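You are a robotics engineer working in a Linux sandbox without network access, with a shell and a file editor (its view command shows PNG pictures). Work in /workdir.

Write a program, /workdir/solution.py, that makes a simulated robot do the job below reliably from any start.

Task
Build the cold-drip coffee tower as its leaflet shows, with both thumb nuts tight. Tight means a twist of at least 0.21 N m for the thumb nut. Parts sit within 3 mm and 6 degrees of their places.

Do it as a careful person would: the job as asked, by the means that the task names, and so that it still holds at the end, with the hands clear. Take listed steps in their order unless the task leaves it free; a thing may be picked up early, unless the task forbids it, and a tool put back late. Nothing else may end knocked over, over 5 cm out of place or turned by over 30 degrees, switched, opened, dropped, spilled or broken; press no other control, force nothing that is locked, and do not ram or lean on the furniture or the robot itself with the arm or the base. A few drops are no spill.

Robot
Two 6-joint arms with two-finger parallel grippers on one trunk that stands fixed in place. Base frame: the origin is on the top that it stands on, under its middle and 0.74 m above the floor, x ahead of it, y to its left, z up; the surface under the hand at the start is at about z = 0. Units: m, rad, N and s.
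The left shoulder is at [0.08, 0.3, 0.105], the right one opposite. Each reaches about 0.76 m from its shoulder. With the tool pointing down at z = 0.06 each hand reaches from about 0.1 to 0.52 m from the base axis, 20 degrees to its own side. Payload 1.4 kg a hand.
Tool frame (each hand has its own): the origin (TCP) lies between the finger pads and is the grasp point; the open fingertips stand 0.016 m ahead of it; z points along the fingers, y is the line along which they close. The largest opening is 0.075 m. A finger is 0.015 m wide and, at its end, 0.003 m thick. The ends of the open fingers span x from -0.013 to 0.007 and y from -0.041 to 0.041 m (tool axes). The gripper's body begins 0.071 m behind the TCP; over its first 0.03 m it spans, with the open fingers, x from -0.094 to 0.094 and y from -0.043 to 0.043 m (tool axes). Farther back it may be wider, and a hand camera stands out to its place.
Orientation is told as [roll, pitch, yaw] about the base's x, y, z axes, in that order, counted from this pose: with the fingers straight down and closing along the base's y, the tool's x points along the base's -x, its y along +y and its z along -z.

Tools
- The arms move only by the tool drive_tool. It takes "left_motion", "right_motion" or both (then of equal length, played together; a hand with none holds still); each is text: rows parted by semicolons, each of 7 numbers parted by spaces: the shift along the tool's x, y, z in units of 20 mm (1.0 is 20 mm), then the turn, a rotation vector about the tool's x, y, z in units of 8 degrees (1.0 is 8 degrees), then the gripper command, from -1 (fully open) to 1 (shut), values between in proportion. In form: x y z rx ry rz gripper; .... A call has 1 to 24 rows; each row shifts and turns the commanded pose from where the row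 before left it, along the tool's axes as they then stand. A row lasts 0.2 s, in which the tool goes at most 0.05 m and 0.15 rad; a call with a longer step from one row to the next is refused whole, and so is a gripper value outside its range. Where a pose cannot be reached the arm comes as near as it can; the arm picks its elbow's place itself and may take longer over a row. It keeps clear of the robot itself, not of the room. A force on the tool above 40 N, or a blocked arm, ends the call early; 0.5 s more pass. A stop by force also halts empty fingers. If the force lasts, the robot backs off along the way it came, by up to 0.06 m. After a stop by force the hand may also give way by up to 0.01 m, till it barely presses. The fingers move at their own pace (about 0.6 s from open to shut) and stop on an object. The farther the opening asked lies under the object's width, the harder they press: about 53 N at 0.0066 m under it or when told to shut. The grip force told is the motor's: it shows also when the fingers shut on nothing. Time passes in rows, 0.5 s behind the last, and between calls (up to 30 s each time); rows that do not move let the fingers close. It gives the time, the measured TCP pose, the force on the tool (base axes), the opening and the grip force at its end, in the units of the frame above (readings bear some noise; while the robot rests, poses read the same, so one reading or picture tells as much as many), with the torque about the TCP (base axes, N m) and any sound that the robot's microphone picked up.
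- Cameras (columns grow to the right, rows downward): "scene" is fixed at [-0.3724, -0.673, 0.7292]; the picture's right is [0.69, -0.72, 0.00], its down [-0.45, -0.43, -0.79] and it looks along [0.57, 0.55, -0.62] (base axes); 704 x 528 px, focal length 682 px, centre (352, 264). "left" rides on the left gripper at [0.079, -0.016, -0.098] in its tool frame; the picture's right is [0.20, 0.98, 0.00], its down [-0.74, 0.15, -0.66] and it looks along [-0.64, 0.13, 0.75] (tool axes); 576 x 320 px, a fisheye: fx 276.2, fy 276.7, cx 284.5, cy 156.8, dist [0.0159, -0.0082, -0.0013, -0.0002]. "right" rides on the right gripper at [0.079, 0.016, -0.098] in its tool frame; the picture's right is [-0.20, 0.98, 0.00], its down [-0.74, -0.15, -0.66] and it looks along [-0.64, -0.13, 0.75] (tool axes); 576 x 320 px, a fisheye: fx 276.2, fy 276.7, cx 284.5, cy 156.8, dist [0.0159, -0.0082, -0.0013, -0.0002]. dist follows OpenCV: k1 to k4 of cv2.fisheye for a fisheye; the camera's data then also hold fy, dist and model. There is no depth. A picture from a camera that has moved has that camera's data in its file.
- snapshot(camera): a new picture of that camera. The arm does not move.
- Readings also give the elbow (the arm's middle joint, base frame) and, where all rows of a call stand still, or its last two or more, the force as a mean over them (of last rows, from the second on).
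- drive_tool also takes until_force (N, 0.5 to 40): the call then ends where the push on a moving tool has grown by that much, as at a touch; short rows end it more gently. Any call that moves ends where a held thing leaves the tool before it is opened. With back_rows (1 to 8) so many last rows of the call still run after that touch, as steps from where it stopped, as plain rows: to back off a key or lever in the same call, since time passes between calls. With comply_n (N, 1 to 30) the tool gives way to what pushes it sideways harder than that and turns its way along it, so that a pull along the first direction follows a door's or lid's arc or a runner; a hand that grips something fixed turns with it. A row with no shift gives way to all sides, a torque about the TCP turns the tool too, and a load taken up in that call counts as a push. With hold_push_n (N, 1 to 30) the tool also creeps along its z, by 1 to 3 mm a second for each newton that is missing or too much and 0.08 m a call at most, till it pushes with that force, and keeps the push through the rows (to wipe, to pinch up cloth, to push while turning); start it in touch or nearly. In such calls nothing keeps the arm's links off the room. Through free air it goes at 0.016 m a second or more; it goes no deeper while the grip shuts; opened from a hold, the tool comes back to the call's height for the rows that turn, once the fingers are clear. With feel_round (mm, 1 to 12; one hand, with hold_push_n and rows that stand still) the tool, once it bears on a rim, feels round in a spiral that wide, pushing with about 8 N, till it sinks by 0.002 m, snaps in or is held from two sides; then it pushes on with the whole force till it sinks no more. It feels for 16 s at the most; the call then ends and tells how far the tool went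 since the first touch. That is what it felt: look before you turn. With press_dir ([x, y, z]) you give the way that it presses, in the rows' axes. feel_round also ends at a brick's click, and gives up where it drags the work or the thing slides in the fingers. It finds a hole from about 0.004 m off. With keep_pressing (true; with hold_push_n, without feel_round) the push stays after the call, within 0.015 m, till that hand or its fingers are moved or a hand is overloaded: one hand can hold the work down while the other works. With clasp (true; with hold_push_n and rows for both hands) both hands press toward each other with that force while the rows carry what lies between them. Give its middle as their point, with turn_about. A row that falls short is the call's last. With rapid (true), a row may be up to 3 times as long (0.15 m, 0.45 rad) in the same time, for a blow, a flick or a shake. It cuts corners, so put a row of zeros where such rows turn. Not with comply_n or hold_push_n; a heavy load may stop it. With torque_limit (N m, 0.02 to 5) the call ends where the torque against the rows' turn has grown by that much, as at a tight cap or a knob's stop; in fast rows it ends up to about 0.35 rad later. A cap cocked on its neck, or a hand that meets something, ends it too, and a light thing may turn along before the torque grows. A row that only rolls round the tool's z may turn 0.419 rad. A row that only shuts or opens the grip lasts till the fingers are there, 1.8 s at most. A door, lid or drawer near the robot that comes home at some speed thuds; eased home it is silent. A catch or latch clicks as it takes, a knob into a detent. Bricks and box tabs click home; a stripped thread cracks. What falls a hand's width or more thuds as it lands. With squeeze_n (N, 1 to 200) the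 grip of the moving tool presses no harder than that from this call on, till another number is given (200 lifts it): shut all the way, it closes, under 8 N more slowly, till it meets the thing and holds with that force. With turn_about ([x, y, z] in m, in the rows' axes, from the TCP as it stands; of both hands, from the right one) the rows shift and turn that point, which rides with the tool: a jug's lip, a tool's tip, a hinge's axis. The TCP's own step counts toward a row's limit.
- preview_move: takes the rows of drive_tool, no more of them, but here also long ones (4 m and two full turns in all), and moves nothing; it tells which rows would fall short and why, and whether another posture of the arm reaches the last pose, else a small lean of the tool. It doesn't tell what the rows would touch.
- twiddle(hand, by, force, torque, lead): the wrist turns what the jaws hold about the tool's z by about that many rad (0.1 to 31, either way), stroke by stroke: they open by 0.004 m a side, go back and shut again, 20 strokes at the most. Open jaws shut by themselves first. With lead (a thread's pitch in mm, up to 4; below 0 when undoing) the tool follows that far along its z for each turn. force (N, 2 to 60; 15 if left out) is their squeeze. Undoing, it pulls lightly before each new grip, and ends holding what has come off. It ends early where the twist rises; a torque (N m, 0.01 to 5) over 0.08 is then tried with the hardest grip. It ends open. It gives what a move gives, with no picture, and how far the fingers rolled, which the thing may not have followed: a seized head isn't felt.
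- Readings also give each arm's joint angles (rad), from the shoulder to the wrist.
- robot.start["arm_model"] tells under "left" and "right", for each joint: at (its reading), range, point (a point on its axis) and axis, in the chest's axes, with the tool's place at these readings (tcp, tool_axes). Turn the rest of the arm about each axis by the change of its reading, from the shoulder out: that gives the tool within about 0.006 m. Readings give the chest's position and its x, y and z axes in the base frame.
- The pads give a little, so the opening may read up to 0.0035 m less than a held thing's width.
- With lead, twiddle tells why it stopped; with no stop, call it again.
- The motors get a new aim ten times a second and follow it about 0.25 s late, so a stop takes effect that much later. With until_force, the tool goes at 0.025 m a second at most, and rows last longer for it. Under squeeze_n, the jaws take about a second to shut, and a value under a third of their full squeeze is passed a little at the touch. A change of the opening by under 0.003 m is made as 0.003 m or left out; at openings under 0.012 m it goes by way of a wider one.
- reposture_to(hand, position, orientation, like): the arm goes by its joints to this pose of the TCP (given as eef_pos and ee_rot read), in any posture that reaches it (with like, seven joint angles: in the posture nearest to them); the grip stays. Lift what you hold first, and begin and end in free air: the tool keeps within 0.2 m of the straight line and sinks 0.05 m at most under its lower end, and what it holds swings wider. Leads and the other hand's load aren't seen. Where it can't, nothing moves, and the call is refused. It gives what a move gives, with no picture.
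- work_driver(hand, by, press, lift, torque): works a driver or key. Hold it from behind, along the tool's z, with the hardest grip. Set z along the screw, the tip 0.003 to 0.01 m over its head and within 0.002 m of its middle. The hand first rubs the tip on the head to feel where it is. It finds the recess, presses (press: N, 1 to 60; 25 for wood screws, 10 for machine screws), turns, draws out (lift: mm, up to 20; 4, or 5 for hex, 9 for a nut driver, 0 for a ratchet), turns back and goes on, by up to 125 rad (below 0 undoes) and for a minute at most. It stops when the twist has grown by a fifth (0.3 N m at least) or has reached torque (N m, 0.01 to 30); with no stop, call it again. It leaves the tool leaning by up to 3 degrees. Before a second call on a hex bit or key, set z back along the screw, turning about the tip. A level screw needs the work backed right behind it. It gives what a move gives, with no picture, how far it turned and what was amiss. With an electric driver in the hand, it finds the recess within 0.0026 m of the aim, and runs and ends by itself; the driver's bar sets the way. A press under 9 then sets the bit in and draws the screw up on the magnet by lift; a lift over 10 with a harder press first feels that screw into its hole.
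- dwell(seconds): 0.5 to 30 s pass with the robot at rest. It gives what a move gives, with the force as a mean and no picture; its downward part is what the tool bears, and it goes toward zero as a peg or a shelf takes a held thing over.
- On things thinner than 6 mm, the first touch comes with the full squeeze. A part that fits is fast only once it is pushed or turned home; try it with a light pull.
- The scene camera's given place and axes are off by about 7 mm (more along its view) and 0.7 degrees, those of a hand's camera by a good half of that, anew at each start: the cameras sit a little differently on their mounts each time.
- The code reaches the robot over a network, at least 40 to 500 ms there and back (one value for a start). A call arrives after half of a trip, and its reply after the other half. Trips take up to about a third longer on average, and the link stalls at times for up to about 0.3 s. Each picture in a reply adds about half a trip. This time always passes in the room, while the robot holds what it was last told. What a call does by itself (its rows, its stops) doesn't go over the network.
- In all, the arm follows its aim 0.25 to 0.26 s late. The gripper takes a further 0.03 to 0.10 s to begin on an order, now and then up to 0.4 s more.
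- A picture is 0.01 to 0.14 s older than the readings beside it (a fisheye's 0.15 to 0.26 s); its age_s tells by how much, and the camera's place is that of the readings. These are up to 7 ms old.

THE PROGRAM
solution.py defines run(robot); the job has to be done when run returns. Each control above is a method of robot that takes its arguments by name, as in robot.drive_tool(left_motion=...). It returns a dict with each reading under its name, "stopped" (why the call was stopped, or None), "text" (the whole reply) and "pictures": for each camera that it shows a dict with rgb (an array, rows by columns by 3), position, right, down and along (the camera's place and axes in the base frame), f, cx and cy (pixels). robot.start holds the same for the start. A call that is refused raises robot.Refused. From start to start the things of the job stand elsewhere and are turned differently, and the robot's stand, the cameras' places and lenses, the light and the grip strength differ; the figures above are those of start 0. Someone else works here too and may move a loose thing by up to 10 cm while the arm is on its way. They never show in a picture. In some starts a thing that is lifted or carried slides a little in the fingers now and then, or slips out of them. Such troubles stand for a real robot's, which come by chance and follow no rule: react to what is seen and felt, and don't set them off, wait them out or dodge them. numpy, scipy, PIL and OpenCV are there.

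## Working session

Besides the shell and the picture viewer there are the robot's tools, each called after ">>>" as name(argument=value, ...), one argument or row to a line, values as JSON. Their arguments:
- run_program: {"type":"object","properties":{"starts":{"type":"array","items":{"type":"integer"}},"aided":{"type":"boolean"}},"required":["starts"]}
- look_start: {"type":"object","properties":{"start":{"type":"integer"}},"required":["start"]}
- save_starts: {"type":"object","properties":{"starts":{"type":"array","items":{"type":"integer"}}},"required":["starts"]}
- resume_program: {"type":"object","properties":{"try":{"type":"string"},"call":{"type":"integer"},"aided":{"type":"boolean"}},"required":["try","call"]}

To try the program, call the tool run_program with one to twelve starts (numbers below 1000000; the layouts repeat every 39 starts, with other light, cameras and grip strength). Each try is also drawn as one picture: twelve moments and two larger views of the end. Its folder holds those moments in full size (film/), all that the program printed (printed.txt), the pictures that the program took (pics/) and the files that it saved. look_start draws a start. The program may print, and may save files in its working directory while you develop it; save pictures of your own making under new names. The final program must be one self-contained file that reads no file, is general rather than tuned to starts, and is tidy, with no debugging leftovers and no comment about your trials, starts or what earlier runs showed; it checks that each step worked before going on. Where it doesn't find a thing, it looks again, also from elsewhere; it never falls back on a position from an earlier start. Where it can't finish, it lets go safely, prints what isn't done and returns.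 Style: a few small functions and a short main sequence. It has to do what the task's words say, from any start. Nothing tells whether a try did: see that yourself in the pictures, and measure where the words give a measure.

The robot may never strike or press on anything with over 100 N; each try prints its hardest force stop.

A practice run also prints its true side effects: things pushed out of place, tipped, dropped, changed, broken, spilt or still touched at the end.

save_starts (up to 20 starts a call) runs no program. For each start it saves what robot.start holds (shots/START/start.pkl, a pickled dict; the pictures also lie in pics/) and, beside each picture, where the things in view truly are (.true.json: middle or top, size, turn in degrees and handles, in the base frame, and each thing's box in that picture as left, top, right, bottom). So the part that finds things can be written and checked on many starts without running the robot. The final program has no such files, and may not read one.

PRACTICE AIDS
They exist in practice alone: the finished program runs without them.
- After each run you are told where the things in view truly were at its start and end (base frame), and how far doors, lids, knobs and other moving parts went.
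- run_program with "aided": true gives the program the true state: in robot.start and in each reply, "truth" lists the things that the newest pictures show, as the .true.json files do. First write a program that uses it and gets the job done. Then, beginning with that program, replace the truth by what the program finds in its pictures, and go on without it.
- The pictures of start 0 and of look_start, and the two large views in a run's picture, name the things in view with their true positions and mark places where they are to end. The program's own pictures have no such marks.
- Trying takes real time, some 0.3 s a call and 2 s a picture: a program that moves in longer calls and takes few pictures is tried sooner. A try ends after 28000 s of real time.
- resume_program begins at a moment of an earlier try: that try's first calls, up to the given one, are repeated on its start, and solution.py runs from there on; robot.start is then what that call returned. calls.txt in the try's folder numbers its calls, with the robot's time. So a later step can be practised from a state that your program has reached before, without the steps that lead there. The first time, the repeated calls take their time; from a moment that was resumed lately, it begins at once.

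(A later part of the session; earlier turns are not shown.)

```bash
cd /workdir; cat src/a_geo.py src/b_shapes.py src/c_arm.py
```

```text
"""Builds the cold-drip coffee tower of the leaflet with two arms and their hand cameras.

A survey calibrates the arms and finds the parts. A Kalman filter then keeps the arms' errors and
every pose up to date from the outlines seen in each picture, and each step is planned against
those poses, carried out and checked by eye. Poses are 4 x 4 matrices; units are m, rad and N.
"""
from collections import namedtuple
from functools import cached_property, lru_cache
from itertools import islice

import cv2
import numpy as np
from scipy import ndimage, sparse
from scipy.linalg import block_diag
from scipy.optimize import nnls
from scipy.spatial import ConvexHull
from scipy.spatial.transform import Rotation

MM = 1e-3
DEG = np.pi / 180
norm = np.linalg.norm
inv = np.linalg.inv


class Trouble(Exception):
    """A step did not work."""


class Stopped(Trouble):
    """A move ended early."""


# ---------------------------------------------------------------- poses and kinematics

def shift(x=0., y=0., z=0.):
    offset = np.stack(np.broadcast_arrays(x, y, z), -1)
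    pose = np.tile(np.eye(4), offset.shape[:-1] + (1, 1))
    pose[..., :3, 3] = offset
    return pose


def spin(axis, angle):
    pose = np.tile(np.eye(4), np.shape(angle) + (1, 1))
    i, j = (axis + 1) % 3, (axis + 2) % 3
    pose[..., i, i] = pose[..., j, j] = np.cos(angle)
    pose[..., j, i], pose[..., i, j] = np.sin(angle), -np.sin(angle)
    return pose


def nudge(step):
    """The pose of a shift and a rotation vector."""
    pose = shift(*step.T[:3])
    pose[..., :3, :3] = Rotation.from_rotvec(step[..., 3:]).as_matrix()
    return pose


def step_of(pose):
    return np.concatenate([pose[..., :3, 3], Rotation.from_matrix(pose[..., :3, :3]).as_rotvec()], -1)


def carry(pose, points):
    return points @ np.swapaxes(pose[..., :3, :3], -1, -2) + pose[..., None, :3, 3]


def unit(vectors):
    return vectors / (norm(vectors, axis=-1, keepdims=True) + 1e-12)


def adjoint(pose):
    """Maps a small step in the pose's own axes to the same motion in the outer frame."""
    turn = pose[:3, :3]
    return np.block([[turn, np.cross(pose[:3, 3], turn.T).T], [np.zeros((3, 3)), turn]])


DOWN = np.diag([-1., 1, -1, 1])
SIDES = {'left': 1, 'right': -1}
LINKS = [(shift(), 2), (shift(.02), 1), (shift(z=.264), 1), (shift(-.06, 0, .245), 1),
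         (shift(z=.074), 0), (shift(), 2)]
TCP = shift(.044, 0, .1663)
LOW = np.array([-2.5, -1.536, .035, -1.536, -1.536, -2.059])
HIGH = np.array([2.5, 2.059, 3.054, 1.536, 1.536, 2.059])


def pointing(heading, tilt):
    """The tool's axes with the fingers leaning from straight down by tilt, toward heading."""
    return spin(2, heading) @ spin(1, -np.asarray(tilt)) @ DOWN


def frames(stand, q):
    """The frames of the six joints and, last, the tool, for an arm on this stand."""
    chain = [stand]
    for (link, axis), angle in zip(LINKS, np.moveaxis(q, -1, 0)):
        chain.append(chain[-1] @ link @ spin(axis, angle))
    return chain[1:] + [chain[-1] @ TCP]


def solve(stand, pose):
    """The joint angles of a tool pose; nan where it is too far away."""
    pose = inv(stand) @ pose
    x, y, z = np.moveaxis((pose @ inv(TCP))[..., :3, 3], -1, 0)
    swing = np.arctan2(y, x)
    wrist = spin(2, -swing) @ pose
    pitch = np.arctan2(wrist[..., 0, 2], wrist[..., 2, 2]) % (2 * np.pi)
    out, up = np.hypot(x, y) - .02 - .074 * np.sin(pitch), z - .074 * np.cos(pitch)
    upper, fore = .264, np.hypot(.06, .245)
    cosine = (out ** 2 + up ** 2 - upper ** 2 - fore ** 2) / (2 * upper * fore)
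    bend = np.arccos(np.where(abs(cosine) < 1, cosine, np.nan))
    shoulder = np.arctan2(out, up) - np.arctan2(fore * np.sin(bend), upper + fore * cosine)
    elbow = bend + np.arctan2(.06, .245)
    return np.stack([swing, shoulder, elbow, pitch - shoulder - elbow,
                     -np.arcsin(np.clip(wrist[..., 1, 2], -1, 1)),
                     np.arctan2(wrist[..., 1, 0], wrist[..., 1, 1])], -1)


def twists(stand, q):
    """The motion in the base frame for a unit turn of each joint, as columns."""
    return np.stack([adjoint(frame)[:, 3 + axis] for frame, (_, axis) in zip(frames(stand, q), LINKS)], 1)


# ---------------------------------------------------------------- shapes

def span(a, b, c):
    """Where a t^2 + 2 b t + c is negative."""
    root = np.sqrt(np.where(b * b > a * c, b * b - a * c, np.nan))
    return (-b - root) / a, (-b + root) / a


class Solid:
    """A simple body with a colour and points all over its surface."""

    @cached_property
    def ball(self):
        centre = (self.points.min(0) + self.points.max(0)) / 2
        return centre, 1.03 * norm(self.points - centre, axis=1).max()


class Round(Solid):
    """A cylinder along z with an optional bore, given in mm."""

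    def __init__(self, colour, radius, low, high, bore=0., x=0.):
        self.colour = colour
        self.radius, self.low, self.high, self.bore, self.x = np.array([radius, low, high, bore, x]) * MM
        levels = np.linspace(self.low, self.high, 2 + int((high - low) / 8))
        self.points = np.vstack([self.circle(self.radius, z, 8 * MM)[0] for z in levels])

    def circle(self, radius, z, gap):
        angle = np.linspace(0, 2 * np.pi, 4 * max(2, int(1.6 * radius / gap)), endpoint=False)
        cos, sin = np.cos(angle), np.sin(angle)
        return np.c_[self.x + radius * cos, radius * sin, z + 0 * cos], np.c_[-sin, cos, 0 * cos]

    def distance(self, points):
        out = np.hypot(points[:, 0] - self.x, points[:, 1])
        side = np.maximum(out - self.radius, self.bore - out if self.bore else -1)
        end = np.maximum(self.low - points[:, 2], points[:, 2] - self.high)
        return np.where((side > 0) & (end > 0), np.hypot(side, end), np.maximum(side, end))

    def hit(self, eye, rays):
        flat = eye[:2] - [self.x, 0]
        a, b, c = (rays[:, :2] ** 2).sum(1) + 1e-12, rays[:, :2] @ flat, flat @ flat
        ends = (np.array([[self.low], [self.high]]) - eye[2]) / (rays[:, 2] + 1e-12)
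        near, far = span(a, b, c - self.radius ** 2)
        near, far = np.maximum(near, ends.min(0)), np.minimum(far, ends.max(0))
        if self.bore:
            enter, leave = span(a, b, c - self.bore ** 2)
            near = np.where((enter < near) & (near < leave), leave, near)
        return np.where((near < far) & (near > 0), near, np.inf)

    def edges(self, eye, gap):
        """Points and directions of the rims and of the sides as seen from the eye."""
        lines = [self.circle(r, z, gap) for r in (self.radius, self.bore) if r for z in (self.low, self.high)]
        bearing = np.arctan2(eye[1], eye[0] - self.x)
        half = np.arccos(min(1, self.radius / np.hypot(eye[0] - self.x, eye[1])))
        for angle in bearing - half, bearing + half:
            x, y = self.x + self.radius * np.cos(angle), self.radius * np.sin(angle)
            lines.append(segment(np.array([x, y, self.low]), np.array([x, y, self.high]), gap))
        return lines


def segment(a, b, gap):
    count = 1 + int(norm(b - a) / gap)
    return a + np.outer(np.arange(count) + .5, b - a) / count, np.tile(unit(b - a), (count, 1))


class Hull(Solid):
    """The convex hull of corners given in mm."""

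    def __init__(self, colour, corners):
        self.colour = colour
        hull = ConvexHull(np.array(corners) * MM)
        self.planes = np.unique(hull.equations.round(7), axis=0)
        self.lines = [hull.points[np.intersect1d(hull.simplices[i], hull.simplices[j])]
                      for i, others in enumerate(hull.neighbors) for j in others
                      if i < j and hull.equations[i, :3] @ hull.equations[j, :3] < .999]
        grid = np.mgrid[tuple(slice(a, b, 8 * MM) for a, b in zip(hull.min_bound, hull.max_bound + 8 * MM))]
        grid = grid.reshape(3, -1).T
        heights = grid @ self.planes[:, :3].T + self.planes[:, 3]
        faces = grid - heights.max(1)[:, None] * self.planes[heights.argmax(1), :3]
        faces = faces[(abs(heights.max(1)) < 4.1 * MM) & (self.distance(faces) < 1e-6)]
        self.points = np.vstack([hull.points, faces] + [points for points, _ in self.edges(None, 8 * MM)])

    def distance(self, points):
        return (self.planes[:, :3] @ points.T + self.planes[:, 3:]).max(0)

    def hit(self, eye, rays):
        slope = self.planes[:, :3] @ rays.T + 1e-12
        reach = -(self.planes[:, :3] @ eye + self.planes[:, 3])[:, None] / slope
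        near, far = np.where(slope < 0, reach, -np.inf).max(0), np.where(slope > 0, reach, np.inf).min(0)
        return np.where((near < far) & (near > 0), near, np.inf)

    def edges(self, eye, gap):
        return [segment(a, b, gap) for a, b in self.lines]


def box(colour, xs, ys, zs, bevels=((0, 0, 0),)):
    """A box whose corners are drawn in by each of the bevels."""
    return Hull(colour, [(xs[i] + dx * (1 - 2 * i), ys[j] + dy * (1 - 2 * j), zs[k] + dz * (1 - 2 * k))
                         for i, j, k in np.ndindex(2, 2, 2) for dx, dy, dz in bevels])


class Thing:
    """Solids that move as one. The pose is in the base frame, or in the tool's while an arm holds it."""

    def __init__(self, kind, pose, solids=None):
        self.kind, self.local, self.holder = kind, pose, None
        self.rested, self.missed, self.unclear = None, 0, False
        self.solids = solids or SHAPES[kind]
        self.points = np.vstack([solid.points for solid in self.solids])
        self.middle = (self.points.min(0) + self.points.max(0)) / 2

    @property
    def pose(self):
        return self.holder.pose @ self.local if self.holder else self.local

    @property
    def centre(self):
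        return carry(self.pose, self.middle[None])[0]

    def distance(self, points):
        inside = carry(inv(self.pose), points)
        return np.min([solid.distance(inside) for solid in self.solids], 0)

    def meet(self, eye, rays):
        """How far rays in the thing's own frame go till they meet it, and the colour there."""
        reach, colour = np.full(len(rays), np.inf), np.full(len(rays), -1)
        for solid in self.solids:
            centre, radius = solid.ball
            clear = (centre - eye) @ (centre - eye) - radius ** 2
            near = np.flatnonzero(rays @ (centre - eye) > (clear ** .5 if clear > 0 else -np.inf))
            if len(near):
                met = solid.hit(eye, rays[near])
                first = met < reach[near]
                reach[near[first]], colour[near[first]] = met[first], COLOURS.index(solid.colour)
        return reach, colour


# Each thing has its origin under its middle, and z along its axis.
SHAPES = {
    'table': [box('table', (-200, 640), (-700, 700), (-30, 0))],
    'board': [box('blue', (-164, 164), (-429.3, 429.3), (9.9, 10)), box('table', (-165, 165), (-430, 430), (0, 9.9)),
              box('vague', (42, 112), (-229, -159), (10, 32))]
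             + [box('vague', (x - 3, x + 3), (y - 3, y + 3), (10, 22)) for x in (-100, -35) for y in (-170, -230)],
    'base': [box('vague', (-99, 99), (-54.2, 54.2), (0, 7)),
             box('wood', (-100, 100), (-55, 55), (6, 25), 1.5 * (1 - np.eye(3))), Round('vague', 36.5, 24, 28, 30)]
            + [Round('brass', *part, x=x) for x in (-75, 75) for part in ((4, 25, 216.5), (3, 216.5, 219))],
    'carafe': [Round('glass', 29, 0, 66, 27), Round('glass', 27.5, 0, 3), Round('orange', 29.6, 45.5, 59.5, 28.9)],
    'tube': [Round('dark', 9, 0, 80, 4.5)],
    'shelf': [Round('wood', 36, 0, 10, 21.5)] + [box('wood', xs, (-14, 14), (0, 10), 3.5 * np.eye(3)[:2]) for xs in ((-90, -28), (28, 90))],
    'grounds': [Round('glass', 20, 0, 16), Round('glass', 26, 16, 54, 24)],
    'strainer': [Round('steel', 21.5, 0, 3), Round('steel', 21.7, 3, 45.5, 19.5)],
    'flask': [Round('brass', 2.5, 0, 4), Round('brass', 7, 4, 10.5), Round('glass', 20, 10.5, 20.5), Round('glass', 29, 20.5, 78.5, 27)],
    'lid': [Round('wood', 25, 0, 7), Round('wood', 29, 7, 14), Round('brass', 9, 14, 28), Round('brass', 7, 28, 30)],
    'nut': [Round('brass', 8, 0, 4, 4), Round('brass', 13.8, 4, 14, 4)],
    'leaflet': [Hull('paper', [(x, y, z) for x, z in ((-97, 0), (-97, 12), (25, 265), (50, 265), (97, 0)) for y in (-210, 210)])],
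    'foot': [box('vague', (-42, 42), (-104, 104), (0, 22)), Round('vague', 48, 22, 140)],
    'mast': [Round('vague', 52, 0, 110), Round('vague', 35, 110, 900)],
}


def finger(side, opening):
    """The tip and the root of a finger, from cuts across it: z, least x and thickness."""
    cuts = [(16, -9, 3), (-22, -40, 13), (-60, -94, 27)]
    return [Hull('dark', [(x, side * (opening / 2 + y), z) for z, back, thick in pair
                          for x in (7, back) for y in (0, thick)]) for pair in zip(cuts, cuts[1:])]


@lru_cache(None)
def hand(side, opening):
    """The solids of a gripper in its tool frame, for an opening in mm."""
    eye = -18 * side
    stalk = [(x, y + dy, z + dz) for x, y, z in ((-15, 0, -125), (88, eye, -113)) for dy in (-6, 6) for dz in (-6, 6)]
    return finger(1, opening) + finger(-1, opening) + [
        box('dark', (-96, 9), (-43, 43), (-88, -60)), box('dark', (-97, -17), (-28, 28), (-112, -88)),
        Round('dark', 31, -200, -88, x=-44), Hull('dark', stalk),
        box('dark', (76, 102), (eye - 13, eye + 13), (-124, -98))]


def limb(joint, start, end, radius):
    """A link as a rod between two points (x, z) of a joint's frame, in mm."""
    dx, dz = np.subtract(end, start)
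    return joint, shift(start[0] * MM, 0, start[1] * MM) @ spin(1, np.arctan2(dx, dz)), Round('dark', radius, -25, np.hypot(dx, dz) + 25)


LIMBS = [limb(1, (0, 0), (0, 264), 45), limb(2, (0, 0), (-60, 50), 45), limb(2, (-60, 50), (-60, 245), 40),
         limb(3, (0, 0), (-50, 70), 40), limb(3, (-65, 74), (0, 74), 35)]


# ---------------------------------------------------------------- the arms

OPEN, SHUT = .075, .004
# How far each joint trails its command, unloaded and for each N m; the links' weights and their places.
DRAG = np.array([[7, 3, 5, 11, 11.5, 14.5], [0, 2.3, 2.3, 4.5, 12, 0]]) * 1e-3
WEIGHTS = [(0, 0, 0, 0), (9.8, 0, 0, .13), (8.8, -.06, 0, .13), (4.4, -.04, 0, .06), (3.9, 0, 0, .03), (6.9, .005, 0, .08)]
# How far an arm may truly be from its readings: joint offsets, backlash, sag, a slowly changing
# rest, the shift and turn of its stand, and those of the camera on its mount.
SPREAD = np.r_[.02, .02, .03, .04, .04, .04, [.003] * 6, 1e-5, .03, .03, .06, .1, .3,
               [.001] * 6, [.003] * 3, .015, .02, 1e-5, [.003] * 3, [.005] * 3]
WOBBLE, STAND, MOUNT = slice(18, 24), slice(24, 30), slice(30, 36)


class Arm:
    """One arm: its readings, its last command, and what is known of its friction and errors."""

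    def __init__(self, name, start):
        self.name, self.side = name, SIDES[name]
        self.plan = shift(.06, .3 * self.side, .105)
        self.errors, self.held, self.opening, self.aim = np.zeros(len(SPREAD)), None, OPEN, None
        self.leads, self.way, self.gains, self.grasp = np.zeros((2, 6)), np.zeros(6), np.ones(3, np.float32), None
        self.read(start)
        picture = start['pictures'][name]
        camera = shift(*picture['position'])
        camera[:3, :3] = Rotation.from_matrix(np.c_[picture['right'], picture['down'], picture['along']]).as_matrix()
        self.mount = inv(self.pose) @ camera

    def read(self, reply):
        told = shift(*reply[self.name + '_eef_pos'])
        told[:3, :3] = Rotation.from_euler('xyz', reply[self.name + '_ee_rot']).as_matrix()
        self.reading = solve(self.plan, told @ DOWN)
        self.aim = self.reading if self.aim is None else self.aim
        self.width = reply[self.name + '_gripper_width']
        self.torque = np.array(reply[self.name + '_wrist_torque'])
        self.correct()

    def error_map(self, q, lead):
        """The joints' errors for a unit of each of the arm's error terms."""
        motion = twists(self.plan, q)
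        centre = carry(frames(self.plan, q)[-1], np.array([[-.04, 0, -.1]]))[0]
        weight = -(motion[2] + np.cross(motion[3:].T, centre)[:, 2])
        return np.hstack([np.eye(6), np.diag(-np.tanh(lead / .004)), np.diag(weight), np.eye(6)])

    def correct(self):
        """Works out the true joint angles and tool pose from the readings."""
        self.map = self.error_map(self.reading, self.aim - self.reading)
        self.q = self.reading + self.map @ self.errors[:WOBBLE.stop]
        self.stand = self.plan @ nudge(self.errors[STAND])
        self.pose = frames(self.stand, self.q)[-1]

    @property
    def camera(self):
        """The camera's pose in the tool frame."""
        return self.mount @ nudge(self.errors[MOUNT])

    def slack(self, q):
        """How far true joint angles are inside their useful ranges; -1 where there are none."""
        bend, q = q[..., 2], q - self.errors[:6]
        out = .02 + .264 * np.sin(q[..., 1]) + .252 * np.sin(q[..., 1] + bend - .24) + .074 * np.sin(q[..., 1:4].sum(-1))
        return np.nan_to_num(np.min([np.minimum(q - LOW, HIGH - q).min(-1), bend - .5, 2.75 - bend, 4 * out - .15], 0), nan=-1)

    def drag(self, q):
        """The lead that the command needs to move each joint down, and up."""
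        chain, motion = frames(self.plan, q), twists(self.plan, q)
        moments = [weight * carry(frame, np.array([place]))[0] for frame, (weight, *place) in zip(chain, WEIGHTS)]
        beyond = np.cumsum(np.c_[moments, np.array(WEIGHTS)[:, 0]][::-1], 0)[::-1]
        load = motion[2] * beyond[:, 3] + np.cross(motion[3:].T, beyond[:, :3])[:, 2]
        return np.outer([-1, 1], DRAG[0] + DRAG[1] * abs(load)) + self.leads

    def command(self, q, lead):
        """The command that holds the joints at true angles with this lead."""
        return np.clip(q + lead - self.error_map(q, lead) @ self.errors[:WOBBLE.stop], LOW + .003, HIGH - .003)

    def aims(self, path):
        """The commands that take the joints along a true path in spite of their friction."""
        lead, last, out = self.aim - self.reading, self.q, [self.aim]
        for q in path:
            moving = np.clip(lead + 10 * (q - last), *self.drag(q))
            lead, self.way = np.where(abs(q - last) > 1e-5, moving, lead), np.where(abs(q - last) > 1e-5, np.sign(q - last), self.way)
            aim, last = self.command(q, lead), q
            step = step_of(inv(frames(self.plan, out[-1])[-1]) @ frames(self.plan, aim)[-1])
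            out.extend(np.linspace(out[-1], aim, 2 + int(max(norm(step[:3]) / .048, norm(step[3:]) / .145)))[1:])
        return out[1:]

    def learn(self, moved, gain):
        """Takes the friction that the joints showed in the last free move into the next ones."""
        surprise = self.aim - self.reading - self.drag(self.q)
        self.leads += gain * np.clip(surprise, -.012, .012) * (moved & (np.outer([-1, 1], self.way) > 0))

    def rows(self, aims):
        """The text of drive_tool for these commands, which become the arm's last."""
        poses = frames(self.plan, np.array([self.aim] + list(aims)))[-1]
        steps = step_of(inv(poses[:-1]) @ poses[1:]) / np.repeat([.02, 8 * DEG], 3)
        self.aim = aims[-1]
        return '; '.join(' '.join('%.6f' % value for value in [*step, 1 - 2 * self.opening / OPEN]) for step in steps)

    def things(self, q=None, opening=None):
        """The arm's gripper and links as things in the way."""
        chain = frames(self.stand, self.q if q is None else q)
        gripper = Thing('hand', chain[-1], hand(self.side, round((opening or self.width) / MM)))
        return [gripper] + [Thing('link', chain[joint] @ pose, [solid]) for joint, pose, solid in LIMBS]


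def paced(path, pace=1.):
    """Samples a dense joint path at the rate of rows, easing in and out."""
    poses = frames(shift(), path)[-1]
    steps = step_of(inv(poses[:-1]) @ poses[1:])
    cost = np.max([norm(steps[:, :3], axis=1) / .04, norm(steps[:, 3:], axis=1) / .11,
                   abs(np.diff(path, axis=0)).max(1) / .16], 0)
    along = np.r_[0, np.cumsum(cost / pace + 1e-9)]
    beat = np.arange(int(along[-1]) + 4)
    speed = np.minimum(np.minimum((beat + 1) / 3, ((len(beat) - beat) / 4) ** 2), 1)
    marks = np.cumsum(speed) / speed.sum() * along[-1]
    return np.stack([np.interp(marks, along, joint) for joint in path.T], 1)


def between(a, b, gap=.03):
    return np.linspace(a, b, 2 + int(abs(b - a).max() / gap))


def straight(arm, start, end, gap=.004):
    """The joint path of a straight move of the tool."""
    step = step_of(inv(start) @ end)
    count = 2 + int(max(norm(step[:3]), .1 * norm(step[3:])) / gap)
    return solve(arm.stand, np.array([start @ nudge(step * part) for part in np.linspace(0, 1, count)]))


# ---------------------------------------------------------------- keeping clear

class Space:
    """Tells how much room an arm has to spare, with its fingers at any of some openings and with a load."""
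    FAR = .025

    def __init__(self, arm, things, openings, load=()):
        self.arm = arm
        self.solids = []
        for thing in things:
            for solid in thing.solids:
                points = carry(thing.pose, solid.points)
                self.solids.append((solid, inv(thing.pose), points.min(0) - self.FAR, points.max(0) + self.FAR))
        points = np.vstack([solid.points for opening in openings for solid in hand(arm.side, round(opening / MM))] + list(load))
        margins = np.minimum(.001 + .06 * np.hypot(points[:, 0], points[:, 2] - .012), .007)
        cells = np.where(margins < .003, .002, np.where(margins < .006, .007, .011))[:, None]
        chosen = np.unique(np.c_[(points / cells).round(), cells], axis=0, return_index=True)[1]
        self.points, self.margins = points[chosen], margins[chosen]
        self.balls = [(joint, carry(pose, np.linspace([0, 0, 0], [0, 0, solid.high + solid.low], 2 + int(solid.high / .035))),
                       solid.radius + .005) for joint, pose, solid in LIMBS]

    def room(self, points, margins):
        """The least distance of each set of points from the things, less the points' margins."""
        flat, reach = points.reshape(-1, 3), np.max(margins)
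        columns, least = flat.T.copy(), np.minimum(flat[:, 2], self.FAR + reach)
        lowest, highest = columns.min(1) - reach, columns.max(1) + reach
        for solid, into, low, high in self.solids:
            if (lowest < high).all() and (highest > low).all():
                near = np.flatnonzero(((columns > low[:, None] - reach) & (columns < high[:, None] + reach)).all(0))
                least[near] = np.minimum(least[near], solid.distance(carry(into, flat[near])))
        return (least.reshape(points.shape[:-1]) - margins).min(-1)

    def __call__(self, q):
        shape, q = np.shape(q)[:-1], np.reshape(q, (-1, 6))
        out = np.full(len(q), -1.)
        able = np.flatnonzero(self.arm.slack(q) > .01)
        for part in (able[i:i + 40] for i in range(0, len(able), 40)):
            chain = frames(self.arm.stand, q[part])
            points = carry(chain[-1], self.points)
            links = [self.room(carry(chain[joint], centres), radius) for joint, centres, radius in self.balls]
            x, y, z = np.moveaxis(carry(inv(chain[1]), points[:, ::5]), -1, 0)
            own = np.sqrt(x ** 2 + y ** 2 + (z - np.clip(z, -.02, .27)) ** 2).min(1) - .068
            foot = norm(points[:, ::5] - [.06, .3 * self.arm.side, .04], axis=-1).min(1) - .1
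            out[part] = np.min([self.room(points, self.margins), own, foot] + links, 0)
        return out.reshape(shape)


def route(space, start, goal, rng):
    """Corners of a clear joint path, by growing a tree from either end."""
    ends = np.array([start, goal])
    rooms = space(ends)

    def clear(a, b):
        path = between(a, b, .025)
        away = abs(path[:, None] - ends).max(-1)
        need = np.minimum((np.minimum(rooms, .003) - .001 + .05 * away).min(1), .012)
        return all((space(path[i::4]) >= need[i::4]).all() for i in range(min(4, len(path))))

    def branch(tree, q):
        node = min(tree, key=lambda node: norm(node[-1] - q))
        return node + [q] if clear(node[-1], q) else None

    trees = [[[start]], [[goal]]]
    path = [start, goal] if clear(start, goal) else None
    for attempt in range(1500):
        if path:
            break
        grown, other = trees[attempt % 2], trees[1 - attempt % 2]
        node = grown[rng.integers(len(grown))][-1]
        lifted = solve(space.arm.stand, shift(*rng.normal([0, 0, .07], .04)) @ frames(space.arm.stand, node)[-1])
        q = lifted if attempt % 3 == 0 else node + rng.normal([0, -.2, -.2, 0, 0, 0], .3) * rng.uniform(.2, 1.5)
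        limb = space(q) > .005 and branch(grown, q)
        if limb:
            grown.append(limb)
            rest = branch(other, q)
            path = rest and (limb + rest[-2::-1])[::1 - 2 * (attempt % 2)]
    if not path:
        raise Trouble('no clear way for the %s arm' % space.arm.name)
    corners = [0]
    while corners[-1] < len(path) - 1:
        corners.append(next(j for j in range(len(path) - 1, 0, -1) if j == corners[-1] + 1 or clear(path[corners[-1]], path[j])))
    return [path[i] for i in corners]
```

```bash
cd /workdir; cat src/d_see.py src/e_fit.py src/f_rig.py
```

```text
# ---------------------------------------------------------------- pictures

# Each material's mean and spread in red against blue, in greenness and in brightness, all as logarithms.
TINTS = {
    'blue': [(-.42, .028, 4.85), (.05, .016, .3)], 'table': [(.41, .066, 5.), (.08, .02, .3)],
    'wood': [(.5, -.018, 4.25), (.16, .026, .4)], 'brass': [(1.15, .32, 4.35), (.32, .11, .5)],
    'glass': [(-.15, .085, 5.1), (.12, .028, .3)], 'orange': [(.74, .087, 5.), (.09, .024, .32)],
    'steel': [(-.06, 0, 4.7), (.1, .025, .5)], 'dark': [(-.04, 0, 3.7), (.11, .028, .45)],
    'paper': [(.06, .025, 5.25), (.08, .02, .25)]}
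COLOURS = [*TINTS, 'vague']
ALIKE = [('steel', 'dark', .7), ('dark', 'steel', .3), ('glass', 'paper', .3)]
GAMMA = 2.
BLUE = np.array([100, 128, 152])


def materials(rgb):
    """For each pixel, how likely it shows each material."""
    red, green, blue = np.log(np.moveaxis(rgb, -1, 0) + 8)
    tint = np.array([red - blue, green - (red + blue) / 2, (red + green + blue) / 3])
    likely = np.array([(1 + sum(((value - mean) / spread) ** 2 for value, mean, spread in zip(tint, *each)) / 6) ** -4.5
                       / float(np.prod(each[1])) for each in TINTS.values()])
    likely /= likely.sum(0) + 3
    for material, like, part in ALIKE:
        likely[COLOURS.index(material)] += part * likely[COLOURS.index(like)] * (1 - likely[COLOURS.index(material)])
    return np.moveaxis(likely, 0, -1)


def balance(views):
    """The gains that give the board its usual blue in these pictures of one camera."""
    seen = []
    for view in views:
        pixels = np.mgrid[40:536:4, 2:320:4].reshape(2, -1).T
        rays = view.rays(pixels) @ view.pose[:3, :3].T
        ground = view.pose[:3, 3] + rays * (view.pose[2, 3] / np.maximum(-rays[:, 2:], 1e-3))
        rgb = view.rgb[pixels[:, 1], pixels[:, 0]].astype(float)
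        seen.append(rgb[(abs(ground[:, :2] - [.32, 0]) < [.2, .6]).all(1) & (rgb[:, 2] > 1.18 * rgb[:, 0] + 4)])
    return np.float32(BLUE / np.median(np.vstack(seen), 0))


class View:
    """A hand camera's picture, with the state of the robot when it was taken."""

    def __init__(self, arm, picture, arms):
        self.arm, self.rgb = arm, picture['rgb']
        self.focal, self.centre = np.array([picture['f'], picture['fy']]), np.array([picture['cx'], picture['cy']])
        self.lens = np.r_[picture['dist'][::-1], 1]
        self.joints = {each: (each.reading, each.map) for each in arms}
        self.limbs = arm.things()[:3] + [thing for each in arms if each is not arm for thing in each.things()]
        self.noise = np.zeros(6)
        self.locate()

    @cached_property
    def image(self):
        return cv2.GaussianBlur((self.rgb * self.arm.gains) ** GAMMA, (0, 0), .6)

    @cached_property
    def materials(self):
        return np.uint8(255 * materials(self.image ** (1 / GAMMA)))

    def inside(self, pixels):
        return (abs(pixels - self.centre) < self.centre - 4).all(-1) & (norm(pixels - self.centre, axis=-1) < 290)

    def tool(self, arm):
        """An arm's tool pose, and its motion for a unit of each of the arm's errors but the mount's."""
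        reading, error_map = self.joints[arm]
        q = reading + error_map @ arm.errors[:WOBBLE.stop] + self.noise * (arm is self.arm)
        return frames(arm.stand, q)[-1], np.hstack([twists(arm.stand, q) @ error_map, adjoint(arm.stand)])

    def locate(self):
        """Sets the camera's pose, and gives its motion for a unit of each of the arm's error terms."""
        tool, motion = self.tool(self.arm)
        self.pose, self.limbs[0].local = tool @ self.arm.camera, tool
        return np.hstack([motion, adjoint(self.pose)])

    def pixels(self, points):
        """Where points of the base frame lie in the picture."""
        points = (points - self.pose[:3, 3]) @ self.pose[:3, :3]
        out = np.hypot(points[:, 0], points[:, 1]) + 1e-12
        angle = np.minimum(np.arctan2(out, points[:, 2]), 1.5)
        return points[:, :2] * (angle * np.polyval(self.lens, angle ** 2) / out)[:, None] * self.focal + self.centre

    def rays(self, pixels):
        """The lines of sight of pixels, in the camera's axes."""
        flat = (pixels - self.centre) / self.focal
        angle = out = norm(flat, axis=1) + 1e-12
        for _ in range(4):
            angle = out / np.polyval(self.lens, angle ** 2)
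        return np.c_[flat * (np.sin(angle) / out)[:, None], np.cos(angle)]

    def pose_of(self, thing):
        return self.tool(thing.holder)[0] @ thing.local if thing.holder in self.joints else thing.pose

    def cast(self, things, rays):
        """The distance, thing's number and colour that each ray from the camera meets first."""
        reach, owner, colour = np.full(len(rays), np.inf), np.full(len(rays), -1), np.full(len(rays), -1)
        for number, thing in enumerate(things):
            into = inv(self.pose_of(thing)) @ self.pose
            met, shown = thing.meet(into[:3, 3], rays @ into[:3, :3].T)
            first = met < reach
            reach[first], owner[first], colour[first] = met[first], number, shown[first]
        return reach, owner, colour

    def own_hand(self):
        """The pixels that the camera's own fingers and palm cover."""
        mask = np.zeros(self.rgb.shape[:2], np.uint8)
        for solid in self.limbs[0].solids[:5]:
            spots = self.pixels(carry(self.limbs[0].pose, solid.points))
            cv2.fillConvexPoly(mask, cv2.convexHull(spots.round().astype(np.int32)), 1)
        return mask


def matches(views):
    """Features seen in two pictures: the pictures' numbers and the two lines of sight."""
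    sift = cv2.SIFT_create(1200, contrastThreshold=.012, enable_precise_upscale=True)
    features, pairs = [], []
    for view in views:
        free = np.uint8(cv2.dilate(view.own_hand(), np.ones((25, 25))) == 0)
        free[:, :30] = free[:, -35:] = 0
        spots, marks = sift.detectAndCompute(cv2.cvtColor(view.rgb, cv2.COLOR_RGB2GRAY), free)
        features.append((view.rays(np.array([spot.pt for spot in spots])), np.sqrt(marks / marks.sum(1)[:, None])))
    for i, (rays, marks) in enumerate(features):
        for j, (other_rays, other_marks) in enumerate(features[:i]):
            gaps = 2 - 2 * marks @ other_marks.T
            best, two = gaps.argmin(1), np.partition(gaps, 1, axis=1)
            good = (two[:, 0] < .55 * two[:, 1]) & (gaps.argmin(0)[best] == np.arange(len(best)))
            if good.sum() >= 8:
                pairs.append(np.c_[np.tile([i, j], (good.sum(), 1)), rays[good], other_rays[best[good]]])
    return np.vstack(pairs)


def calibrate(arms, views):
    """Sets the arms' errors so that the lines of sight of matched features meet; gives their covariance."""
    pairs = matches(views)
    first, second = pairs[:, :2].T.astype(int)
    size, columns = len(SPREAD), (pairs[:, :2, None].astype(int) * 6 + np.arange(6)).ravel()
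    spread = np.r_[SPREAD, SPREAD, np.tile(SPREAD[WOBBLE], len(views))]
    state = np.zeros(len(spread))
    for turn in range(22):
        motion = np.zeros((len(views), 6, len(state)))
        for i, view in enumerate(views):
            own = view.locate()
            motion[i, :, arms.index(view.arm) * size:][:, :size] = own
            motion[i, :, 2 * size + 6 * i:][:, :6] = own[:, WOBBLE]
        poses = np.array([view.pose for view in views])
        a, b = [(poses[index, :3, :3] @ rays[..., None])[..., 0] for index, rays in ((first, pairs[:, 2:5]), (second, pairs[:, 5:]))]
        from_a, from_b = poses[first, :3, 3], poses[second, :3, 3]
        across_a, across_b = np.cross(from_b - from_a, a), np.cross(b, from_b - from_a)
        scale = norm(np.c_[across_a, across_b], axis=1)
        miss = (across_a * b).sum(1) / scale
        pull = np.cross(a, b) - (miss / scale)[:, None] * (np.cross(a, across_a) + np.cross(across_b, b))
        slope = np.c_[-pull, np.cross(a, across_b) - np.cross(from_a, pull), pull, np.cross(b, across_a) + np.cross(from_b, pull)]
        width = max(.0015, .05 * .75 ** turn)
        weight = 1 / (1 + (miss / width) ** 2) / width
        slope = sparse.csr_matrix(((slope * (weight / scale)[:, None]).ravel(), columns, np.arange(len(miss) + 1) * 12),
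                                  (len(miss), 6 * len(views)))
        motion = motion.reshape(-1, len(state))
        information = motion.T @ (slope.T @ slope).toarray() @ motion + np.diag(spread ** -2)
        state -= np.linalg.solve(information, motion.T @ (slope.T @ (miss * weight)) + state / spread ** 2)
        for arm, errors in zip(arms, state[:2 * size].reshape(2, -1)):
            arm.errors = errors.copy()
            arm.correct()
        for view, noise in zip(views, state[2 * size:].reshape(-1, 6)):
            view.noise = noise
    for view in views:
        view.locate()
    return inv(information)[:2 * size, :2 * size]


# ---------------------------------------------------------------- fitting outlines

class Outline:
    """The edges that things should show in a view, and the edges found near them."""

    def __init__(self, view, things, scene):
        self.view = view
        eye, scene = view.pose[:3, 3], things + [each for each in scene if each not in things] + view.limbs
        lines = []
        for number, thing in enumerate(things):
            pose = view.pose_of(thing)
            gap = max(norm(pose[:3, 3] - eye), .1) * GAPS.get(thing.kind, .012)
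            parts = [line for solid in thing.solids for line in solid.edges(carry(inv(pose), eye[None])[0], gap)]
            points, ways = map(np.vstack, zip(*parts))
            lines.append(np.c_[carry(pose, points), ways @ pose[:3, :3].T, np.full(len(points), number)])
        lines = np.vstack(lines)
        lines = lines[view.inside(view.pixels(lines[:, :3]))]
        self.points, self.owner = lines[:, :3], lines[:, 6].astype(int)
        self.pixels = view.pixels(self.points)
        self.normals = unit(view.pixels(self.points + 1e-5 * lines[:, 3:6]) - self.pixels)[:, ::-1] * [1, -1]
        own, self.colours = self.sides(scene, .2)
        self.expected = np.where(own, self.colours, -1)
        self.keep(own.any(1) & (self.colours[:, 0] != self.colours[:, 1]) & (self.colours.max(1) < len(TINTS)))
        self.keep((self.sides(scene, 1.8)[1] == self.colours).all(1))
        slope = np.stack([((view.pixels(self.points + step) - self.pixels) * self.normals).sum(1)
                          for step in 1e-5 * np.eye(3)], 1) / 1e-5
        self.slope = np.c_[slope, np.cross(self.points, slope)]

    def keep(self, chosen):
        for name, values in vars(self).items():
            if isinstance(values, np.ndarray):
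                setattr(self, name, values[chosen])

    def across(self, offsets):
        return self.pixels[:, None] + np.reshape(offsets, (-1, 1)) * self.normals[:, None]

    def sides(self, scene, offset):
        """On either side of each edge point: whether its own thing shows there, and the colour."""
        rays = self.view.rays(self.across([-offset, offset]).reshape(-1, 2))
        _, owner, colour = self.view.cast(scene, rays)
        return owner.reshape(-1, 2) == self.owner[:, None], colour.reshape(-1, 2)

    def search(self, reach):
        """Sets the offsets and strengths of the likeliest edges within reach pixels of each point."""
        offsets = np.arange(-reach - 3, reach + 3.1)
        spots = np.float32(self.across(offsets))
        profile = np.stack([ndimage.map_coordinates(plane, spots.T[::-1], order=1, mode='nearest').T
                            for plane in self.view.image.transpose(2, 0, 1)], -1)
        change = norm(profile[:, 2:] - profile[:, :-2], axis=-1)
        before, here, after = change[:, 1:-3], change[:, 2:-2], change[:, 3:-1]
        profile **= 1 / GAMMA
        contrast = ((profile[:, 4:-2] - profile[:, 2:-4]) ** 2).sum(-1)
        strength = (here > before) * (here >= after) * contrast / (contrast + 12 ** 2) * self.view.inside(spots[:, 3:-3])
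        found = offsets[3:-3] + (after - before) / np.maximum(4 * here - 2 * (before + after), 1e-6)
        likely, rows = materials(profile), np.arange(len(profile))
        ends = likely[:, 1:-5], likely[:, 5:-1]
        for side in 0, 1:
            inner, outer = [end[rows, :, self.expected[:, side]] for end in (ends[side], ends[1 - side])]
            agrees = np.clip(1.5 * (inner - outer) + .3 * inner + .03, 0, 1)
            strength *= np.where(self.expected[:, side, None] >= 0, agrees, 1)
        best = np.argsort(-strength * np.exp(-(offsets[3:-3] / reach) ** 2), axis=1)[:, :4]
        self.found, self.strength = np.take_along_axis(found, best, 1), np.take_along_axis(strength, best, 1)


GAPS = {'board': .04, 'nut': .006, 'leaflet': .04}


def fit(views, things, scene, arms, covariance, seen=None, rounds=3, noise=1.):
    """Moves the things, and the arms' errors, so that the outlines of those seen meet their edges in the views.

    The state holds the errors of each arm, then a small step of each thing. Gives its new covariance
    and, for each thing seen, how many of its edge points were in view and which part of them was found.
    """
    size, seen = len(SPREAD), seen or things
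    errors, poses = [arm.errors for arm in arms], [thing.local for thing in things]
    state, prior, doubt = np.zeros(len(covariance)), inv(covariance), covariance
    for turn in range(rounds):
        slopes, outlines = [], []
        for view in views:
            motion = np.zeros((len(seen), 6, len(state)))
            for number, thing in enumerate(seen):
                motion[number, :, size * len(arms) + 6 * things.index(thing):][:, :6] = adjoint(view.pose_of(thing))
                if thing.holder in arms:
                    motion[number, :, size * arms.index(thing.holder):][:, :MOUNT.start] = view.tool(thing.holder)[1]
                elif thing.holder in things:
                    motion[number, :, size * len(arms) + 6 * things.index(thing.holder):][:, :6] = adjoint(thing.holder.pose)
            if view.arm in arms:
                motion[:, :, size * arms.index(view.arm):][:, :, :size] -= view.locate()
            outline = Outline(view, seen, scene)
            slope = np.zeros((len(outline.owner), len(state)))
            for number in np.unique(outline.owner):
                slope[outline.owner == number] = outline.slope[outline.owner == number] @ motion[number]
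            outline.doubt = np.minimum(np.sqrt((slope @ doubt * slope).sum(1)), 12) * (1 if turn == 0 else 2) + .3 * (rounds - turn)
            outline.search(int(4 + 2.2 * outline.doubt.max(initial=0)))
            slopes.append(slope)
            outlines.append(outline)
        slope, start = np.vstack(slopes), state
        found, strength, widths, owner = [np.concatenate([getattr(outline, name) for outline in outlines])
                                          for name in ('found', 'strength', 'doubt', 'owner')]
        for cooling in 1, 1, .7, .5, .35, .2, .1, 0, 0:
            width = np.hypot(.7, widths * cooling)[:, None]
            share = strength * np.exp(-((found - (slope @ (state - start))[:, None]) / width) ** 2 / 2)
            trust = share.sum(1) / (share.sum(1) + .15)
            target = (share * found).sum(1) / (share.sum(1) + 1e-12) + slope @ start
            weighted = slope.T * trust / (noise ** 2 + (widths * cooling) ** 2)
            doubt = inv(prior + weighted @ slope)
            state = doubt @ (weighted @ target)
        for arm, old, step in zip(arms, errors, state[:size * len(arms)].reshape(-1, size)):
            arm.errors = old + step
            arm.correct()
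        for thing, old, step in zip(things, poses, state[size * len(arms):].reshape(-1, 6)):
            thing.local = old @ nudge(step)
    counts = np.bincount(owner, minlength=len(seen))
    support = np.bincount(owner, trust, len(seen)) / np.maximum(counts, 1)
    return (doubt + doubt.T) / 2, dict(zip(seen, zip(counts, support)))


# ---------------------------------------------------------------- the robot

# Joint angles of the left arm, mirrored for the right, from which the cameras cover the table.
SURVEY = np.array([
    [0, -.09, 1.25, 1.36, 0, 0], [-.6, -.3, 1.45, 1.35, -.1, -.8], [-.73, -.66, 1.79, 1.21, -.36, -1.61],
    [-.09, -.31, 1.66, 1.24, .46, -1.9], [.55, -.85, 1.98, 1.3, .57, -1.9], [1.18, -.52, 1.82, 1.4, .63, -1.9],
    [.7, -.23, 1.48, 1.47, .83, -1.9], [.7, -.45, 1.5, 1.4, .35, .1], [1.03, -.25, 1.47, 1.21, .2, 1.9],
    [.15, .11, 1.41, 1.47, -.77, 1.78], [-.06, -.61, 1.83, 1.27, -.7, 1.86], [-.89, -.71, 1.95, 1.43, -.69, 1.9],
    [-.99, -.33, 1.66, 1.47, -.61, 1.9], [-.47, -.27, 1.45, 1.35, -.07, .97]])
PARK = np.array([1.1, -.45, 1.5, 1.3, 0, 0])


def mirrored(arm, q):
    return q * [arm.side, 1, 1, 1, arm.side, arm.side]


class Rig:
    """The robot and what it knows of the things around it."""

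    def __init__(self, robot):
        self.robot, self.rng = robot, np.random.default_rng(0)
        self.arms = [Arm(name, robot.start) for name in SIDES]
        self.things, self.support, self.covariance = [], {}, np.diag(np.tile(SPREAD, 2) ** 2)
        self.lost, self.mounted, self.setbacks = [], {}, 0
        self.mast = Thing('mast', spin(1, -.2))
        self.fixed = [Thing('table', shift()), self.mast] + [Thing('foot', shift(.06, .3 * side)) for side in (1, -1)]

    def other(self, arm):
        return self.arms[arm is self.arms[0]]

    def one(self, kind):
        return next(thing for thing in self.things + self.lost if thing.kind == kind)

    def call(self, control, **arguments):
        try:
            reply = getattr(self.robot, control)(**arguments)
        except self.robot.Refused as refusal:
            raise Stopped(refusal) from None
        for number, arm in enumerate(self.arms):
            before = arm.reading
            arm.read(reply)
            keep, wobble = np.exp(-norm(arm.reading - before) / .25), number * len(SPREAD) + np.r_[WOBBLE]
            self.covariance[wobble] *= keep
            self.covariance[:, wobble] *= keep
            self.covariance[wobble, wobble] += (1 - keep ** 2) * SPREAD[WOBBLE] ** 2
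            arm.errors[WOBBLE] *= keep
            arm.correct()
        return reply

    # ---- moving

    def drive(self, aims, **options):
        """Plays commands, given for each arm that moves."""
        length = max(map(len, aims.values()))
        for i in range(0, length, 24):
            rows = {arm.name + '_motion': arm.rows((list(each) + [each[-1]] * (length - len(each)))[i:i + 24])
                    for arm, each in aims.items()}
            reply = self.call('drive_tool', **rows, **options)
            if reply['stopped'] or any('out of reach' in key for key in reply):
                for arm in aims:
                    self.relax(arm)
                raise Stopped(reply['stopped'] or 'a pose was out of reach')

    def relax(self, arm):
        """Makes the place where an arm stands its command."""
        q = np.clip(arm.reading, LOW + .005, HIGH - .005)
        pose = frames(arm.plan, q)[-1] @ DOWN
        arm.aim = q
        self.call('reposture_to', hand=arm.name, position=pose[:3, 3].tolist(),
                  orientation=Rotation.from_matrix(pose[:3, :3]).as_euler('xyz').tolist())

    def follow(self, arm, *paths, pace=1., free=True, **options):
        """Takes an arm along dense joint paths, one after the other."""
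        if not np.isfinite(np.vstack(paths)).all():
            raise Trouble('a pose is out of reach')
        path = np.vstack([paced(each, pace) for each in paths])
        self.drive({arm: arm.aims([*path, path[-1]])}, **options)
        if free:
            arm.learn(abs(path[-1] - path[max(-6, -len(path))]) > .01, .3)

    def slide(self, arm, goal, **options):
        self.follow(arm, straight(arm, arm.pose, goal), **options)

    def creep(self, arm, goal, points, tolerance):
        """Brings an arm the last millimetres to a tool pose, judged at some points, reversing few joints."""
        target = solve(arm.stand, goal)
        weights = [np.c_[np.eye(3), np.cross(point, np.eye(3))] * [[1], [1], [.4]] / len(points) ** .5 for point in points]
        effect = np.vstack(weights + [.04 * np.eye(6)[3:]]) @ twists(arm.stand, target)
        levers, stuck = norm(effect, axis=0), np.zeros(6, bool)
        for _ in range(4):
            miss = effect @ (target - arm.q)
            if not norm(miss) > tolerance:
                break
            options = []
            for flips in np.ndindex(*[2] * 6):
                way = np.where(arm.way < 0, -1, 1) * (1 - 2 * np.array(flips))
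                step, rest = nnls(np.vstack([effect * way, np.diag(.15 * levers)]), np.r_[miss, np.zeros(6)])
                options.append((np.hypot(rest, .0015 * norm(levers * flips)), step * way))
            step = min(options, key=lambda option: option[0])[1]
            step[abs(step) * levers < .05 * MM] = 0
            way, before = np.sign(step), arm.reading
            turned = np.where(way < 0, *arm.drag(arm.q)) - .002 * way
            lead = np.where(way * arm.way < 0, turned, arm.aim - arm.reading + .0015 * way * stuck)
            lead = np.clip(lead, *arm.drag(arm.q) + [[-.012], [.012]])
            arm.way = np.where(way, way, arm.way)
            self.drive({arm: [arm.command(arm.q + step, lead)] * 2})
            moved = (arm.reading - before) * way
            stuck = moved < .3 * abs(step)
            arm.learn(moved > .0012, .6)

    def space(self, arm, openings=None, more=()):
        things = [thing for thing in self.things if thing is not arm.held]
        load = [carry(arm.held.local, arm.held.points)] if arm.held else []
        things += [self.mast] + self.other(arm).things() + list(more)
        return Space(arm, things, [arm.width] if openings is None else openings, load)

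    def travel(self, arm, goal, opening=None):
        """Takes an arm to joint angles by a clear way; the fingers move only where they have room."""
        if opening and abs(opening - arm.opening) > MM:
            here, there = self.space(arm, np.linspace(arm.width, opening, 4))(np.array([arm.q, goal]))
            if here < .003:
                self.travel(arm, goal if there > .003 else mirrored(arm, PARK))
            self.grip(arm, opening)
        if abs(goal - arm.q).max() > .04:
            corners = route(self.space(arm), arm.q, goal, self.rng)
            self.follow(arm, *map(between, corners, corners[1:]))

    def grip(self, arm, opening, **options):
        arm.opening = opening
        self.drive({arm: [arm.aim]}, **options)

    # ---- seeing

    def snap(self, arm):
        return View(arm, self.robot.snapshot(camera=arm.name)['pictures'][arm.name], self.arms)

    def survey(self):
        """Raises both hands and takes pictures from all round."""
        views = []
        for q in [None, *SURVEY]:
            goals = {arm: arm.q - [0, 0, .65, 0, 0, 0] if q is None else mirrored(arm, q) for arm in self.arms}
            paths = {arm: paced(between(arm.q, goal)) for arm, goal in goals.items()}
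            self.drive({arm: arm.aims([*path, path[-1]]) for arm, path in paths.items()})
            for arm in self.arms:
                arm.opening = SHUT
                if q is not None:
                    views.append(self.snap(arm))
        return views

    def doubt(self, thing, spread, frame=None, fresh=False):
        """Adds doubt about a thing's pose, in the axes of a frame given in its own; fresh forgets the old."""
        if thing not in self.things:
            self.things.append(thing)
            self.covariance = block_diag(self.covariance, np.zeros((6, 6)))
        own = 2 * len(SPREAD) + 6 * self.things.index(thing) + np.arange(6)
        if fresh:
            self.covariance[own] = self.covariance[:, own] = 0
        root = (np.eye(6) if frame is None else adjoint(frame)) * np.multiply(spread, [MM] * 3 + [DEG] * 3)
        self.covariance[np.ix_(own, own)] += root @ root.T + 1e-12 * np.eye(6)

    def loosen(self, thing, amount, fresh=False):
        """Adds doubt in every direction, such that a thing's surface may be off by about so many mm."""
        angle = amount * MM / norm(thing.points - thing.middle, axis=1).mean() / DEG
        level = thing.pose[2, 2] > np.cos(DEG) and not fresh
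        self.doubt(thing, np.array([amount] * 3 + [angle] * 3) * [1, 1, 1 - level / 2, 1 - .9 * level, 1 - .9 * level, 1], shift(*thing.middle), fresh)

    def lose(self, thing):
        """Forgets where a thing is."""
        own = 2 * len(SPREAD) + 6 * self.things.index(thing) + np.arange(6)
        self.covariance = np.delete(np.delete(self.covariance, own, 0), own, 1)
        if thing.holder in self.arms:
            thing.holder.held = None
        thing.local, thing.holder, thing.missed = thing.pose, None, 0
        self.things.remove(thing)
        self.lost.append(thing)

    def fasten(self, thing, holder):
        """Lets a thing ride on another from now on."""
        thing.local, thing.holder = inv(holder.pose) @ thing.pose, holder
        self.loosen(thing, .5, fresh=True)

    def absorb(self, views, rounds=4):
        """Brings the arms' errors and all poses up to date with some pictures."""
        self.covariance, self.support = fit(views, self.things, self.things + self.fixed, self.arms, self.covariance,
                                            rounds=rounds, noise=2.)

    def look(self, *arms, first=None):
        """Takes in a new picture from each of some hands, and notes the things that fail to show in them."""
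        for thing in self.things:
            self.doubt(thing, (.1, .1, .03, .02, .02, .05))
        views = [self.snap(arm) for arm in arms]
        if first:
            first(views)
        self.absorb(views)
        for thing, (count, support) in self.support.items():
            thing.missed = max(0, thing.missed + min(count, 80) * (.25 - support))
```

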